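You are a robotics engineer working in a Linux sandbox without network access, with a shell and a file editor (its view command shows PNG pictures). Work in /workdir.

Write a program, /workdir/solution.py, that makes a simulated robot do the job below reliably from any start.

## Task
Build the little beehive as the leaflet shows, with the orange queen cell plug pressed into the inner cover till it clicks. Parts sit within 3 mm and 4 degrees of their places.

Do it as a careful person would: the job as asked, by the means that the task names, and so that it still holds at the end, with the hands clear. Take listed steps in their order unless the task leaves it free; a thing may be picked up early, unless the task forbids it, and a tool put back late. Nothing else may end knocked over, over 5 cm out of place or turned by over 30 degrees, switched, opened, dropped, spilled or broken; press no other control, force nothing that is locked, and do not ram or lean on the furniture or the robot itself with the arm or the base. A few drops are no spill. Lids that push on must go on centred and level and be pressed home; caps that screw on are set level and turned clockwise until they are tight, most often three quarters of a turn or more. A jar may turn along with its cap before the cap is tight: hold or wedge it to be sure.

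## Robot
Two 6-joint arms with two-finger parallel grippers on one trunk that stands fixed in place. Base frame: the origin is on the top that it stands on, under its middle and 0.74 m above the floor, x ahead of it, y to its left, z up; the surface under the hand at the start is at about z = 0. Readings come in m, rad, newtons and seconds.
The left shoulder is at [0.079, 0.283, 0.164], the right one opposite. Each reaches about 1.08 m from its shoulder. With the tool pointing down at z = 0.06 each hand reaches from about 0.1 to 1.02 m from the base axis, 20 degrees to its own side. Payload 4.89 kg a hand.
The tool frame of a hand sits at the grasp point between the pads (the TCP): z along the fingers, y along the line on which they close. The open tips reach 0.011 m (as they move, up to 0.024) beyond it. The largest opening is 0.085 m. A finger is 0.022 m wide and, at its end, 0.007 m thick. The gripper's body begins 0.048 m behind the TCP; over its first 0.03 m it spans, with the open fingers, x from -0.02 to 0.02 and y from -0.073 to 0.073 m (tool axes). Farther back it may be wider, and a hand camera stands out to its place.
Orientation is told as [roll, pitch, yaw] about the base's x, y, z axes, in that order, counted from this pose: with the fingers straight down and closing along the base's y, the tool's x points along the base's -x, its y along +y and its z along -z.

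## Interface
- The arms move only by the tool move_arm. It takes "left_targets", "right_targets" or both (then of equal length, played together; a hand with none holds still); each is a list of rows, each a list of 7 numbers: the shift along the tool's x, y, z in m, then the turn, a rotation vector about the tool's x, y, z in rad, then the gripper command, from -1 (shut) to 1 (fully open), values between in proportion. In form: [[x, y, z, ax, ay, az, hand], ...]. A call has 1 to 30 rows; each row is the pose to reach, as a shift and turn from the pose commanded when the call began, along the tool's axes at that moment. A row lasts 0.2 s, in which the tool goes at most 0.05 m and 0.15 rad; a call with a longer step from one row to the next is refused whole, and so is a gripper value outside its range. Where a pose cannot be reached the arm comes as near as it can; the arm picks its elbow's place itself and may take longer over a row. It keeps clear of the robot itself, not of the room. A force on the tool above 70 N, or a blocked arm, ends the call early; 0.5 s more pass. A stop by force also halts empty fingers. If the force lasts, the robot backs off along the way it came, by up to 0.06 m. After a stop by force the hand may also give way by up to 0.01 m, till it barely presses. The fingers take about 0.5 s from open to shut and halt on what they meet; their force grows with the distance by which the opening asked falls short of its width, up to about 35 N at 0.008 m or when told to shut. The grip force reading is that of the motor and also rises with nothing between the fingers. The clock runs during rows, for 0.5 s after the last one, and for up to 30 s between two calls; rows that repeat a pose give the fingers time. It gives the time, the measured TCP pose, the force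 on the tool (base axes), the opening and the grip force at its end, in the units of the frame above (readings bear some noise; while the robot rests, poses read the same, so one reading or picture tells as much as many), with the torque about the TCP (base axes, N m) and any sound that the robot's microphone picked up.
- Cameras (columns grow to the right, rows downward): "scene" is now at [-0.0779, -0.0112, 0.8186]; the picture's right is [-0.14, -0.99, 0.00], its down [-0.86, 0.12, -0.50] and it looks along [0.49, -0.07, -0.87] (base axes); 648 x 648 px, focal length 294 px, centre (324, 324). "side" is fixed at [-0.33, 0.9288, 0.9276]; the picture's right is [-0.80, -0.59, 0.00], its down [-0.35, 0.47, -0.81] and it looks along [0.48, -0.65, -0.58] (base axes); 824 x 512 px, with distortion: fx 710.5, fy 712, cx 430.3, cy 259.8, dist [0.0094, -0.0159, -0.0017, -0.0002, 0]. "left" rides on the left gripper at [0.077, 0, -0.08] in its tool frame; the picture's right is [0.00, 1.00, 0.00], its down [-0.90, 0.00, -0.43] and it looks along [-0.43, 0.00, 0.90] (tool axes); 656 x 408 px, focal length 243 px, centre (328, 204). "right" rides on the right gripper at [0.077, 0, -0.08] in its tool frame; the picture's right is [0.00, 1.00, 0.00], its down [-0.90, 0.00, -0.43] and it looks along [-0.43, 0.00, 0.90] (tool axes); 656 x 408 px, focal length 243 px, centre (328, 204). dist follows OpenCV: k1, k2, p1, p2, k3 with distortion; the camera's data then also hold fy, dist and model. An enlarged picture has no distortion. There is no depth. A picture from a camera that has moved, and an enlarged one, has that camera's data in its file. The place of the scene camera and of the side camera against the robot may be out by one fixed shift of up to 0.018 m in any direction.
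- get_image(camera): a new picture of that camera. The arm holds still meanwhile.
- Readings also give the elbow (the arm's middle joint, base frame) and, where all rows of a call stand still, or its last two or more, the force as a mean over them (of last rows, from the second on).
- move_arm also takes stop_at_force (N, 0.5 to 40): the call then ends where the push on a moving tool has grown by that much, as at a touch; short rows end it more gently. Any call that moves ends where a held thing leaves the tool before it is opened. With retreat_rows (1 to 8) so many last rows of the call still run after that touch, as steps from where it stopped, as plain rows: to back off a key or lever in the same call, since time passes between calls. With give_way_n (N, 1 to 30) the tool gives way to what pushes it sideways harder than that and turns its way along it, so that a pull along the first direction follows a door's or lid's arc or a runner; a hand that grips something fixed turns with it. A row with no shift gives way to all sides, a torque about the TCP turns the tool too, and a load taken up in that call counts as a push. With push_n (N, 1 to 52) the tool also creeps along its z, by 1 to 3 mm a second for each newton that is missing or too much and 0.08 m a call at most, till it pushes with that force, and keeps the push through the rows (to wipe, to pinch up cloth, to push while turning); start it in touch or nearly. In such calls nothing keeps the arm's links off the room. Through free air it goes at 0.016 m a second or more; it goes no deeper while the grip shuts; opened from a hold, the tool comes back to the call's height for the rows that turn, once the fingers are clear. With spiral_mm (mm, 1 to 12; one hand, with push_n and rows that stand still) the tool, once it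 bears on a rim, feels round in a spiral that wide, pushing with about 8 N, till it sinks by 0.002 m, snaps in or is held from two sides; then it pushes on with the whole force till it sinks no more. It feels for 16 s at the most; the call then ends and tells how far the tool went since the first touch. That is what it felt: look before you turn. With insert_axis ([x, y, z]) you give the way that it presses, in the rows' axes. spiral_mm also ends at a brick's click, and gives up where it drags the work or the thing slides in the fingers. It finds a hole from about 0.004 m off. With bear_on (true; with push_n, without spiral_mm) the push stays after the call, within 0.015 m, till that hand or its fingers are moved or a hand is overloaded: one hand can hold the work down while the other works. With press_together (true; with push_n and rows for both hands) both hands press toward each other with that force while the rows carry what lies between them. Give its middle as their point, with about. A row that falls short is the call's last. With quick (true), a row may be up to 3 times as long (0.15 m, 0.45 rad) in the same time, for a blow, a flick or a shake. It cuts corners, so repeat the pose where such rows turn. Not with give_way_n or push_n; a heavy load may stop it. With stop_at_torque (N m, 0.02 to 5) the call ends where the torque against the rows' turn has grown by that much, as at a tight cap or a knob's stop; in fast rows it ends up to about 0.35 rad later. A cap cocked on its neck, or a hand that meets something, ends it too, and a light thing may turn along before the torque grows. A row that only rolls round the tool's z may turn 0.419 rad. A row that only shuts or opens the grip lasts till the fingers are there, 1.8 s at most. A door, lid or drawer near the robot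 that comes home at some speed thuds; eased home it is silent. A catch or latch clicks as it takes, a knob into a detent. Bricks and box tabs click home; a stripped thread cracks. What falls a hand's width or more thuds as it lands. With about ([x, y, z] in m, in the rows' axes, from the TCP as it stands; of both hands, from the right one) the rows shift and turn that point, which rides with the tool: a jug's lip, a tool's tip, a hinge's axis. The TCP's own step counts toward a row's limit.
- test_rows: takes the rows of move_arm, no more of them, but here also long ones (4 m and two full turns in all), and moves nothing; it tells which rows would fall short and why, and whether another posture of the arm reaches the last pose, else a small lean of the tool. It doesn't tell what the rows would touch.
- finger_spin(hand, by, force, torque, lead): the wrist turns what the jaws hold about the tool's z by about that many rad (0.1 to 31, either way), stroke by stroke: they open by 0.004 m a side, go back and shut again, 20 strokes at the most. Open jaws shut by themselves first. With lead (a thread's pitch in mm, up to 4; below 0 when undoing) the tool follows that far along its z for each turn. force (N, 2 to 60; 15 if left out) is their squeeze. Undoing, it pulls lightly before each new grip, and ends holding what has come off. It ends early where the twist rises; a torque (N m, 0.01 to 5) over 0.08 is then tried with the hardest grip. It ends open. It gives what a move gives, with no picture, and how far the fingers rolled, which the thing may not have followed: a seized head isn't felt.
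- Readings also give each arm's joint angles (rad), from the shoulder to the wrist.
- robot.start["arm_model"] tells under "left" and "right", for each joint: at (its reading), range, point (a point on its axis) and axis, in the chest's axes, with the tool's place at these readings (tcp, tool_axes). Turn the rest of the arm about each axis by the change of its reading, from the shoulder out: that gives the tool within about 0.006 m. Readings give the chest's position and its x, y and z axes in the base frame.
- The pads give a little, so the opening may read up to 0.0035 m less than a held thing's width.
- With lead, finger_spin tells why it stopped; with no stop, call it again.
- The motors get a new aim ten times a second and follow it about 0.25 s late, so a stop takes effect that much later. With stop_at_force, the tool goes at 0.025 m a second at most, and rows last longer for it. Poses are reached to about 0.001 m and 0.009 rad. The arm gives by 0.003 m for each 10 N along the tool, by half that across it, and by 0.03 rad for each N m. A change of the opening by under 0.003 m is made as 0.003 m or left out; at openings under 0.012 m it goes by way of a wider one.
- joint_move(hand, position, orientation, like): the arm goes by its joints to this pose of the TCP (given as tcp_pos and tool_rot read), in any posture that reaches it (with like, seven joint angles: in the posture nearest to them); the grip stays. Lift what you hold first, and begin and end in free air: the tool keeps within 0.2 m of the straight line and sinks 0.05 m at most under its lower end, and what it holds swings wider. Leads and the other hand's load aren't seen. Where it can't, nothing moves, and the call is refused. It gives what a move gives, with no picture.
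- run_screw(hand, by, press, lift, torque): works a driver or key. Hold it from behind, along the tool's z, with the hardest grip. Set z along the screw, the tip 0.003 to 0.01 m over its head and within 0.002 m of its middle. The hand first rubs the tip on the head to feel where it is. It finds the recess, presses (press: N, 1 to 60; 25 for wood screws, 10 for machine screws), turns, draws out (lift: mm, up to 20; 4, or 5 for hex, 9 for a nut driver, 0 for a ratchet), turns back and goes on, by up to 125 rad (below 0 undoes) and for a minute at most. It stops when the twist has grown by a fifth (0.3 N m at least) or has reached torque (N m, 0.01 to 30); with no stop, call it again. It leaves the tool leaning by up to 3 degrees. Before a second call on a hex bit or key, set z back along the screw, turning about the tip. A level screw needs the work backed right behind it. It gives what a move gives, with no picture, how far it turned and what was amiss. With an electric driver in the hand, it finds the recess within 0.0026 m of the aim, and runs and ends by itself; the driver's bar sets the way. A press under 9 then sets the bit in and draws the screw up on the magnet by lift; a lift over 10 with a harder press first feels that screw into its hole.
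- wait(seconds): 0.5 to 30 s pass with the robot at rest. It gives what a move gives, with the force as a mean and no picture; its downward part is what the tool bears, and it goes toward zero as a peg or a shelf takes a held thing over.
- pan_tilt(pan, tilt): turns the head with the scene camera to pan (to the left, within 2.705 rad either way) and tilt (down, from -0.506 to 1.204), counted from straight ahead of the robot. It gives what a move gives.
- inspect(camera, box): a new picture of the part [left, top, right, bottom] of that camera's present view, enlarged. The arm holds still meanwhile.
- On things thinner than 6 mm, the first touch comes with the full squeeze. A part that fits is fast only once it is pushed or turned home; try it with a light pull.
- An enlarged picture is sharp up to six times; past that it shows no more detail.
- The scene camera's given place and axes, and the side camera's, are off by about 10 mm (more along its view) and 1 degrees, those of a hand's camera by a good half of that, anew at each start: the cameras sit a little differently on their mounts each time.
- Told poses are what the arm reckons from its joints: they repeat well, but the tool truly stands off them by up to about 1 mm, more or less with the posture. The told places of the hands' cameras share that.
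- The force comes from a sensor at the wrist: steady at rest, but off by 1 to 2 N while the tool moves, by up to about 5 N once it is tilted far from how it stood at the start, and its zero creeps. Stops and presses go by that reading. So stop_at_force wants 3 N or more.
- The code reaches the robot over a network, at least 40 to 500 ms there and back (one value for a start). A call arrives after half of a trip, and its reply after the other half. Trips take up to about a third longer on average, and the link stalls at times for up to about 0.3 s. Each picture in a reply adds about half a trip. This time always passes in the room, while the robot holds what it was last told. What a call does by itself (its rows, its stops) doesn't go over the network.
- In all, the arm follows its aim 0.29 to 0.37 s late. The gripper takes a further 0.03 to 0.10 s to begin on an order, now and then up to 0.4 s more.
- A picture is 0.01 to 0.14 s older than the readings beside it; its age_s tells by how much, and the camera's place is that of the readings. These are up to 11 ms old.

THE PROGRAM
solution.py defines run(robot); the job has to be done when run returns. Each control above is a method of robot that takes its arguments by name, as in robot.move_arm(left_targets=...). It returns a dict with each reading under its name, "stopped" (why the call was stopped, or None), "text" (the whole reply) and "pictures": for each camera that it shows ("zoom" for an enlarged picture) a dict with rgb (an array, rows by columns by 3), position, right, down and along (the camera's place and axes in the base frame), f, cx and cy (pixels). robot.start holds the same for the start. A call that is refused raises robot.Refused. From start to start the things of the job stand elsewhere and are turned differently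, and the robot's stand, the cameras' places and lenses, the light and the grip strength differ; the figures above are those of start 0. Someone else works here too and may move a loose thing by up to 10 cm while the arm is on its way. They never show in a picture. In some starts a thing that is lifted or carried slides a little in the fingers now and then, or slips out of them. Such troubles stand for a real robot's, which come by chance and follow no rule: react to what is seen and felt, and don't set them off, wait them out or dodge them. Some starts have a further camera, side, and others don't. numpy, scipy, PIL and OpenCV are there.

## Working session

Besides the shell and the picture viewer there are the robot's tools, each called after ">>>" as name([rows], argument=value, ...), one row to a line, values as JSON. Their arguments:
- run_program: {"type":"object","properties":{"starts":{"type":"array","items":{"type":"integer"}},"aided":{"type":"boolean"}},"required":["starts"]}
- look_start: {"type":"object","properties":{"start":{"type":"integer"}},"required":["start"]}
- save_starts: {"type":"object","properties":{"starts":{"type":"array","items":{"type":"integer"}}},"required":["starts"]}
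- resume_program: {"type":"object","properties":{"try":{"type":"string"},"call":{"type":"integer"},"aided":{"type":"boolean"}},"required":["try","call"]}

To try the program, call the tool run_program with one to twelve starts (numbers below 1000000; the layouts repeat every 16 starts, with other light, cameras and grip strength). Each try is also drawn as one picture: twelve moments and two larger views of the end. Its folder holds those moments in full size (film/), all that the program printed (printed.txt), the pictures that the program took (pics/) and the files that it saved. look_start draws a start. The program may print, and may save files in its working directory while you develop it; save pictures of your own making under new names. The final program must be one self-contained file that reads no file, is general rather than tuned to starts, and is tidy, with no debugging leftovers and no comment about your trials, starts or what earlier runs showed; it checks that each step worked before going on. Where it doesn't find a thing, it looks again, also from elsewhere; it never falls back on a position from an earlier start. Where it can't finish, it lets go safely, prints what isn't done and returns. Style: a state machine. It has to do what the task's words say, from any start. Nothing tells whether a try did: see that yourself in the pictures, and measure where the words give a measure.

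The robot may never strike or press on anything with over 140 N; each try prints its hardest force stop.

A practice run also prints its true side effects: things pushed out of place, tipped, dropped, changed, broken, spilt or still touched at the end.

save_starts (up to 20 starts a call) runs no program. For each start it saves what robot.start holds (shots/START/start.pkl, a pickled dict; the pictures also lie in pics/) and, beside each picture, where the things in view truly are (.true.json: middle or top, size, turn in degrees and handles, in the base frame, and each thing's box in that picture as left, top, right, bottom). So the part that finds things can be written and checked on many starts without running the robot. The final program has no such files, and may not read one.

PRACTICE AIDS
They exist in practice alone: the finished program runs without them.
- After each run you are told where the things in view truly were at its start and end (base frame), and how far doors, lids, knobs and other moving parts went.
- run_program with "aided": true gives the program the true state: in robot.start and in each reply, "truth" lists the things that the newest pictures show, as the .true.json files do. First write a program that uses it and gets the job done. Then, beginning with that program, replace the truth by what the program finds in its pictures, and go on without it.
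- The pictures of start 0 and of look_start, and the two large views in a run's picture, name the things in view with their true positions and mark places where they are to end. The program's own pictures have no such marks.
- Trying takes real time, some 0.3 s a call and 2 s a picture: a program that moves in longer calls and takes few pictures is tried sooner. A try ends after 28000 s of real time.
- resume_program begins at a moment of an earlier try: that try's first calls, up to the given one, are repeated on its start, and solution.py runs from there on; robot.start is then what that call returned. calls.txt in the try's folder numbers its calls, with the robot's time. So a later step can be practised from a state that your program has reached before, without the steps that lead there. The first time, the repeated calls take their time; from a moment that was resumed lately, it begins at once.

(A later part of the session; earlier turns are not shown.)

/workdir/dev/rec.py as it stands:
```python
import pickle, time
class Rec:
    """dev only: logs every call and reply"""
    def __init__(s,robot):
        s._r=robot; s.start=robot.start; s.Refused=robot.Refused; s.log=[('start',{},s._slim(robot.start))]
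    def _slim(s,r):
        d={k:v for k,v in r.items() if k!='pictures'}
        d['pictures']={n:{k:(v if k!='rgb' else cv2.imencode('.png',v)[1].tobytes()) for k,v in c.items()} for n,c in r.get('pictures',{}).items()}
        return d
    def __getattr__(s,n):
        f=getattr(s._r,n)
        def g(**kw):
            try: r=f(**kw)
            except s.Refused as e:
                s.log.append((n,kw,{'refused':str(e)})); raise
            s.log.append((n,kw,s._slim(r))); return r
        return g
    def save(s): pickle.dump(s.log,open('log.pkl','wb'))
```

```bash
cd /workdir; wc -l src/*; cat build.sh; cat src/10_geometry* src/20_parts*
```

```text
   223 src/10_geometry.py
   148 src/20_parts.py
   133 src/30_body.py
   198 src/40_views.py
   234 src/45_search.py
   138 src/50_room.py
   148 src/55_arms.py
   106 src/60_eyes.py
   214 src/65_survey.py
   227 src/70_grips.py
   333 src/80_job.py
  2102 total
#!/bin/bash
# build.sh [dev [hook.py]] : joins src/* into solution.py
cd /workdir
if [ "$1" = dev ]; then cat src/*.py dev/rec.py $2 dev/trace.py | sed "s/^        print(f'In place.*/        pass/" > solution.py; else cat src/*.py > solution.py; fi
python -m py_compile solution.py && wc -l solution.py
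import collections
import functools
import itertools
import math

import cv2
import numpy as np
from scipy.optimize import least_squares
from scipy.sparse.csgraph import dijkstra
from scipy.spatial import ConvexHull
from scipy.spatial.transform import Rotation

MM = 0.001
DEG = math.pi / 180
UP = np.array([0.0, 0.0, 1.0])


# ---------------------------------------------------------------- rigid poses (4 x 4 matrices)

def pose(position=(0, 0, 0), rotation=None):
    matrix = np.eye(4)
    matrix[:3, 3] = position
    if rotation is not None:
        matrix[:3, :3] = rotation
    return matrix


def shift(x=0.0, y=0.0, z=0.0):
    return pose((x, y, z))


def turn(x=0.0, y=0.0, z=0.0):
    """The pose that turns by the rotation vector (x, y, z)."""
    return pose(rotation=Rotation.from_rotvec([x, y, z]).as_matrix())


def turns(axis, angles):
    """A batch of poses that turn about one coordinate axis."""
    i, j = (axis + 1) % 3, (axis + 2) % 3
    matrices = np.tile(np.eye(4), (len(angles), 1, 1))
    matrices[:, i, i] = matrices[:, j, j] = np.cos(angles)
    matrices[:, j, i] = np.sin(angles)
    matrices[:, i, j] = -np.sin(angles)
    return matrices


def inverse(matrix):
    return pose(-matrix[:3, :3].T @ matrix[:3, 3], matrix[:3, :3].T)


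def apply(matrix, points):
    return np.asarray(points) @ matrix[:3, :3].T + matrix[:3, 3]


def twist(matrix):
    """Shift and rotation vector of a pose, as six numbers."""
    return np.r_[matrix[:3, 3], Rotation.from_matrix(matrix[:3, :3]).as_rotvec()]


def between(start, end, stride, swing=0.13):
    """Poses in even steps on the straight way from one pose to another, without the first."""
    six = twist(inverse(start) @ end)
    count = max(1, math.ceil(np.linalg.norm(six[:3]) / stride), math.ceil(np.linalg.norm(six[3:]) / swing))
    return start @ from_twist(np.arange(1, count + 1)[:, None] / count * six)


def from_twist(six):
    """The pose for six such numbers, or a batch of poses for rows of them."""
    six = np.asarray(six, float)
    matrix = np.broadcast_to(np.eye(4), six.shape[:-1] + (4, 4)).copy()
    matrix[..., :3, :3], matrix[..., :3, 3] = Rotation.from_rotvec(six[..., 3:]).as_matrix(), six[..., :3]
    return matrix


def apart(first, second):
    """Distance and angle between two poses."""
    six = twist(inverse(first) @ second)
    return float(np.linalg.norm(six[:3])), float(np.linalg.norm(six[3:]))


def yaw_of(matrix):
    return math.atan2(matrix[1, 0], matrix[0, 0])


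def wrap(angle):
    return (angle + math.pi) % (2 * math.pi) - math.pi


def unit(vectors):
    vectors = np.asarray(vectors, float)
    return vectors / np.maximum(np.linalg.norm(vectors, axis=-1, keepdims=True), 1e-12)


# ---------------------------------------------------------------- shapes made of convex pieces

def box_distance(points, low, high):
    """How far points lie outside a box along the axes (negative inside)."""
    beyond = np.maximum(low - points, points - high)
    return np.linalg.norm(np.maximum(beyond, 0), axis=-1) + np.minimum(beyond.max(axis=-1), 0)


class Piece:
    """A convex solid of one colour, given by its corners in mm."""

    def __init__(self, colour, corners):
        self.colour = colour
        self.corners = np.unique(np.round(np.asarray(corners, float), 4), axis=0) * MM
        self.hull = ConvexHull(self.corners)
        self.planes = np.unique(np.round(self.hull.equations, 6), axis=0)
        self.low, self.high = self.corners.min(axis=0), self.corners.max(axis=0)

    def placed(self, where):
        return Piece(self.colour, apply(where, self.corners) / MM)

    def creases(self):
        """Each edge as its two ends and the normals of the two faces that meet there."""
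        hull = self.hull
        for i, (triangle, neighbours) in enumerate(zip(hull.simplices, hull.neighbors)):
            for k, j in enumerate(neighbours):
                if j > i and hull.equations[i, :3] @ hull.equations[j, :3] < 0.9999:
                    start, end = self.corners[np.delete(triangle, k)]
                    yield start, end, hull.equations[i, :3], hull.equations[j, :3]

    def depth(self, points):
        """How far points lie outside the piece (negative inside); a lower bound near corners."""
        return (points @ self.planes[:, :3].T + self.planes[:, 3]).max(axis=-1)

    def hides(self, eye, points, margin):
        at_eye = self.planes[:, :3] @ eye + self.planes[:, 3] - margin
        at_point = points @ self.planes[:, :3].T + self.planes[:, 3] - margin
        with np.errstate(divide='ignore', invalid='ignore'):
            crossing = at_eye / (at_eye - at_point)
        missed = ((at_eye > 0) & (at_point > 0)).any(axis=1)
        enter = np.where((at_eye > 0) & (at_point <= 0), crossing, 0).max(axis=1)
        leave = np.where((at_eye <= 0) & (at_point > 0), crossing, 1).min(axis=1)
        return ~missed & (enter < leave)


def block(colour, xs, ys, zs, bevel_x=(0, 0), bevel_y=(0, 0), bevel_z=0):
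    """A box whose upper edges may be bevelled."""
    corners = list(itertools.product(xs, ys, (zs[0], zs[1] - bevel_z)))
    top_xs = (xs[0] + np.sign(xs[1] - xs[0]) * bevel_x[0], xs[1] - np.sign(xs[1] - xs[0]) * bevel_x[1])
    top_ys = (ys[0] + np.sign(ys[1] - ys[0]) * bevel_y[0], ys[1] - np.sign(ys[1] - ys[0]) * bevel_y[1])
    return Piece(colour, corners + list(itertools.product(top_xs, top_ys, zs[1:])))


def round_piece(colour, profile, x=0.0):
    """An upright solid of revolution from (radius, height) pairs."""
    angles = np.arange(32) * math.pi / 16
    return Piece(colour, [(x + r * math.cos(a), r * math.sin(a), z) for r, z in profile for a in angles])


class Shape:
    """A rigid thing: its pieces, points along its edges and points on its faces."""

    def __init__(self, pieces, spacing=2.5):
        self.pieces = pieces
        self.corners = np.vstack([piece.corners for piece in pieces])
        self.low, self.high = self.corners.min(axis=0), self.corners.max(axis=0)
        self.lows, self.highs = np.array([(piece.low, piece.high) for piece in pieces]).transpose(1, 0, 2)
        self.slanted = np.array([piece.hull.volume < 0.97 * np.prod(piece.high - piece.low) for piece in pieces])
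        self.middle = (self.low + self.high) / 2
        self.box = block(None, *np.c_[self.low, self.high] / MM)
        self.radius = float(np.linalg.norm(self.high - self.middle))
        self._sample_edges(spacing * MM)
        self._sample_faces(2 * spacing * MM)

    def depth(self, points):
        return np.min([piece.depth(points) for piece in self.pieces], axis=0)

    def gaps(self, points, radii, near):
        """How far balls stay from the shape; a lower bound for those that are not near it."""
        gaps = box_distance(points, self.low, self.high) - radii
        close = gaps < near
        if close.any():
            points, radii = points[close], radii[close]
            each = box_distance(points, self.lows[:, None], self.highs[:, None]) - radii
            for k in np.flatnonzero(self.slanted & (each.min(axis=1) < near)):
                each[k] = np.maximum(each[k], self.pieces[k].depth(points) - radii)
            gaps[close] = each.min(axis=0)
        return gaps

    def _sample_edges(self, spacing):
        rows = []
        for piece in self.pieces:
            for start, end, first, second in piece.creases():
                length = np.linalg.norm(end - start)
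                count = max(1, round(length / spacing))
                for part in (np.arange(count) + 0.5) / count:
                    rows.append(np.r_[start + part * (end - start), (end - start) / length, first, second, length / count])
        rows = np.array(rows)
        points, first, second = rows[:, :3], rows[:, 6:9], rows[:, 9:12]
        bare = ((self.depth(points + 0.2 * MM * first - 0.1 * MM * second) > 0)
                & (self.depth(points + 0.2 * MM * second - 0.1 * MM * first) > 0))
        rows = np.random.default_rng(0).permutation(rows[bare])
        self.edge_points, self.edge_tangents, self.edge_lengths = rows[:, :3], rows[:, 3:6], rows[:, 12]
        self.edge_normals = rows[:, 6:12].reshape(-1, 2, 3)
        self.edge_sharp = np.einsum('ij,ij->i', rows[:, 6:9], rows[:, 9:12]) < 0.8

    def _sample_faces(self, spacing):
        random = np.random.default_rng(0)
        self.face_area = spacing ** 2
        points, normals, colours = [], [], []
        for piece in self.pieces:
            triangles = piece.corners[piece.hull.simplices]
            areas = np.linalg.norm(np.cross(triangles[:, 1] - triangles[:, 0],
                                            triangles[:, 2] - triangles[:, 0]), axis=1) / 2
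            count = math.ceil(areas.sum() / self.face_area)
            chosen = np.searchsorted(np.cumsum(areas), (np.arange(count) + 0.5) / count * areas.sum())
            points.append(np.einsum('ij,ijk->ik', random.dirichlet(np.ones(3), count), triangles[chosen]))
            normals.append(piece.hull.equations[chosen, :3])
            colours += [piece.colour] * count
        points, normals = np.vstack(points), np.vstack(normals)
        bare = random.permutation(np.flatnonzero(self.depth(points + 0.2 * MM * normals) > 0))
        self.face_points, self.face_normals = points[bare], normals[bare]
        self.face_colours = np.array(colours)[bare]

    def hides(self, eye, points, margin):
        """Which points the shape, grown by the margin, hides from the eye; all in the shape's frame."""
        hidden = self.box.hides(eye, points, margin)
        if hidden.any():
            hidden[hidden] = np.any([piece.hides(eye, points[hidden], margin) for piece in self.pieces], axis=0)
        return hidden


# ---------------------------------------------------------------- the kit, in mm
# The hive's frame: origin under the middle of the floor, x to the right and y to the back for
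# someone who faces the landing board. Each part's origin lies under its middle.

TABLE, PINE, WHITE, YELLOW, BLUE, GREEN, RED, ORANGE, OTHER_COLOUR = range(9)
FLOOR_TOP, POST_TOP = 14, 136
BOARD_HEIGHT, NOTCH_FLOOR = 122, 100
NOTCHES = (-60, -20, 20, 60)
FRAME_HEIGHT, BAR_BOTTOM = 100, 88
COVER_TOP, KNOB_TOP, HOLE_X = 12, 28, -40
ROOF_TOP, HANDLE_TOP = 46, 68
PLUG_NECK, PLUG_TOP = 30, 42


def floor_shape():
    pieces = [block(PINE, (-115, 115), (-85, 85), (0, FLOOR_TOP)), block(YELLOW, (-50, 50), (-115, -85), (0, 10))]
    for sx, sy in itertools.product((-1, 1), repeat=2):
        for xs, ys, bevel_x, bevel_y in (((91, 109), (61, 79), (2, 0), (2, 0)),
                                         ((85, 91), (71.8, 79), (0, 0), (2, 0)),
                                         ((101.8, 109), (55, 61), (2, 0), (0, 0)),
                                         ((85, 92.2), (55, 62.2), (0, 2), (0, 2))):
            pieces.append(block(PINE, np.multiply(xs, sx), np.multiply(ys, sy), (FLOOR_TOP, POST_TOP), bevel_x, bevel_y, 5))
    return Shape(pieces)


def toothed_board_shape(colour, entrance):
    pieces = [block(colour, (-90, 90), (-4, 4), (10 * entrance, NOTCH_FLOOR))]
    pieces += [block(colour, (21 * side, 90 * side), (-4, 4), (0, 10)) for side in (-1, 1) if entrance]
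    limits = [-90] + [x + side * 12 for x in NOTCHES for side in (-1, 1)] + [90]
    for left, right in zip(limits[::2], limits[1::2]):
        bevels = (3 * (left > -90), 3 * (right < 90))
        pieces.append(block(colour, (left, right), (-4, 4), (NOTCH_FLOOR, BOARD_HEIGHT), bevels, bevel_z=6))
    return Shape(pieces)


def frame_shape():
    return Shape([block(PINE, (-11, 11), (-71, 71), (BAR_BOTTOM, FRAME_HEIGHT)),
                  block(PINE, (-8, 8), (-60.5, 60.5), (0, 8)),
                  block(YELLOW, (-4, 4), (-54.5, 54.5), (8, BAR_BOTTOM))]
                 + [block(PINE, (-8, 8), (54.5 * side, 60.5 * side), (8, BAR_BOTTOM)) for side in (-1, 1)])


def feeder_shape():
    return Shape([block(GREEN, (-11, 11), (-71, 71), (BAR_BOTTOM, FRAME_HEIGHT)),
                  block(GREEN, (-15, 15), (-60, 60), (0, 76))]
                 + [block(GREEN, (-6, 6), (50 * side, 57 * side), (76, BAR_BOTTOM)) for side in (-1, 1)])


def cover_shape():
    return Shape([block(PINE, (-83.5, 83.5), (-61.5, 61.5), (0, 6)),
                  block(PINE, (-109, 109), (-79, 79), (6, COVER_TOP)),
                  round_piece(OTHER_COLOUR, ((11, COVER_TOP), (11, KNOB_TOP - 2), (9, KNOB_TOP))),
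                  round_piece(OTHER_COLOUR, ((6.5, COVER_TOP), (6.5, COVER_TOP + 0.25)), HOLE_X)])


def roof_shape():
    pieces = [block(RED, (-113, 113), (-83, 83), (40, ROOF_TOP)), block(OTHER_COLOUR, (-35, 35), (-9, 9), (ROOF_TOP, HANDLE_TOP))]
    for side in (-1, 1):
        pieces.append(block(RED, (-119, 119), (83 * side, 89 * side), (0, ROOF_TOP), (-2, -2), (0, -2), ROOF_TOP))
        pieces.append(block(RED, (113 * side, 119 * side), (-83, 83), (0, ROOF_TOP), (0, -2), (0, 0), ROOF_TOP))
    return Shape(pieces)


def plug_shape():
    return Shape([round_piece(ORANGE, ((11, PLUG_NECK), (11, PLUG_TOP - 1), (10, PLUG_TOP))),
                  round_piece(ORANGE, ((5.5, 18), (6, 19), (6, PLUG_NECK))),
                  round_piece(OTHER_COLOUR, ((1.5, 0), (4.2, 4), (4.2, 18)))], spacing=1.0)


def leaflet_shape():
    return Shape([Piece(WHITE, [(x, y + back, z) for x in (-210, 210) for y, z in ((-96, 0), (56, 263)) for back in (0, 3)]),
                  Piece(OTHER_COLOUR, [(x, y, z) for x in (-205, 205) for y, z in ((-92, 0), (96, 0), (20, 193))])], spacing=6)


SHAPES = {
    'floor': floor_shape(),
    'vent board': toothed_board_shape(WHITE, entrance=False),
    'side board': Shape([block(BLUE, (-59.5, 59.5), (-4, 4), (0, BOARD_HEIGHT))]),
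    'entrance board': toothed_board_shape(YELLOW, entrance=True),
    'frame': frame_shape(),
    'feeder': feeder_shape(),
    'cover': cover_shape(),
    'plug': plug_shape(),
    'roof': roof_shape(),
    'leaflet': leaflet_shape(),
    'board rack': Shape([block(OTHER_COLOUR, (-55, 55), (-86, 86), (0, 26))], spacing=20),
    'frame rack': Shape([block(OTHER_COLOUR, (-66, 66), (-45, 45), (0, 22))], spacing=20),
}
# For each kind: the colour that gives it away, and the height at which it stands when upright.
MARKS = {'floor': (PINE, 0), 'vent board': (WHITE, 8), 'side board': (BLUE, 8), 'entrance board': (YELLOW, 8),
         'frame': (PINE, 8), 'feeder': (GREEN, 0), 'cover': (PINE, 0), 'plug': (ORANGE, 0), 'roof': (RED, 0),
         'leaflet': (WHITE, 0)}
ALWAYS_LEVEL = ('floor', 'leaflet')


class Thing:
    """A thing of some kind and where it is believed to be."""

    def __init__(self, kind, where, shape=None):
        self.kind, self.where, self.shape = kind, where, shape or SHAPES[kind]

    def at(self, where):
        return Thing(self.kind, where, self.shape)

    @property
    def middle(self):
        return apply(self.where, self.shape.middle)

    @property
    def corners(self):
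        return apply(self.where, self.shape.box.corners)

    @property
    def bottom(self):
        return apply(self.where, self.shape.corners)[:, 2].min()


class Step:
    """A step of the leaflet: a part, its place in the hive, and the turns about its upright that look the same."""

    def __init__(self, name, kind, x, y, z, yaw=0, symmetry=2):
        self.name, self.kind, self.seat = name, kind, shift(x * MM, y * MM, z * MM) @ turn(z=yaw * DEG)
        self.variants = self.seat @ turns(2, np.arange(symmetry) * 2 * math.pi / symmetry)


FRAME_SEAT, COVER_SEAT, ROOF_SEAT = FLOOR_TOP + NOTCH_FLOOR - BAR_BOTTOM, POST_TOP - 6, 120
STEPS = (
    Step('white vent board', 'vent board', 0, 67, FLOOR_TOP),
    Step('left blue side board', 'side board', -97, 0, FLOOR_TOP, yaw=90),
    Step('right blue side board', 'side board', 97, 0, FLOOR_TOP, yaw=90),
    Step('yellow entrance board', 'entrance board', 0, -67, FLOOR_TOP),
    Step('first wax frame', 'frame', NOTCHES[0], 0, FRAME_SEAT),
    Step('second wax frame', 'frame', NOTCHES[1], 0, FRAME_SEAT),
    Step('third wax frame', 'frame', NOTCHES[2], 0, FRAME_SEAT),
    Step('fondant feeder', 'feeder', NOTCHES[3], 0, FRAME_SEAT),
    Step('inner cover', 'cover', 0, 0, COVER_SEAT, symmetry=1),
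    Step('queen cell plug', 'plug', HOLE_X, 0, COVER_SEAT + COVER_TOP - PLUG_NECK, symmetry=24),
    Step('roof', 'roof', 0, 0, ROOF_SEAT),
)


def hive_shape(steps):
    """The floor with the parts of these steps in their places, without those that the cover hides."""
    covered = any(step.kind == 'cover' for step in steps)
    return Shape(SHAPES['floor'].pieces + [piece.placed(step.seat) for step in steps for piece in SHAPES[step.kind].pieces
                                           if not (covered and step.kind in ('frame', 'feeder'))])
```

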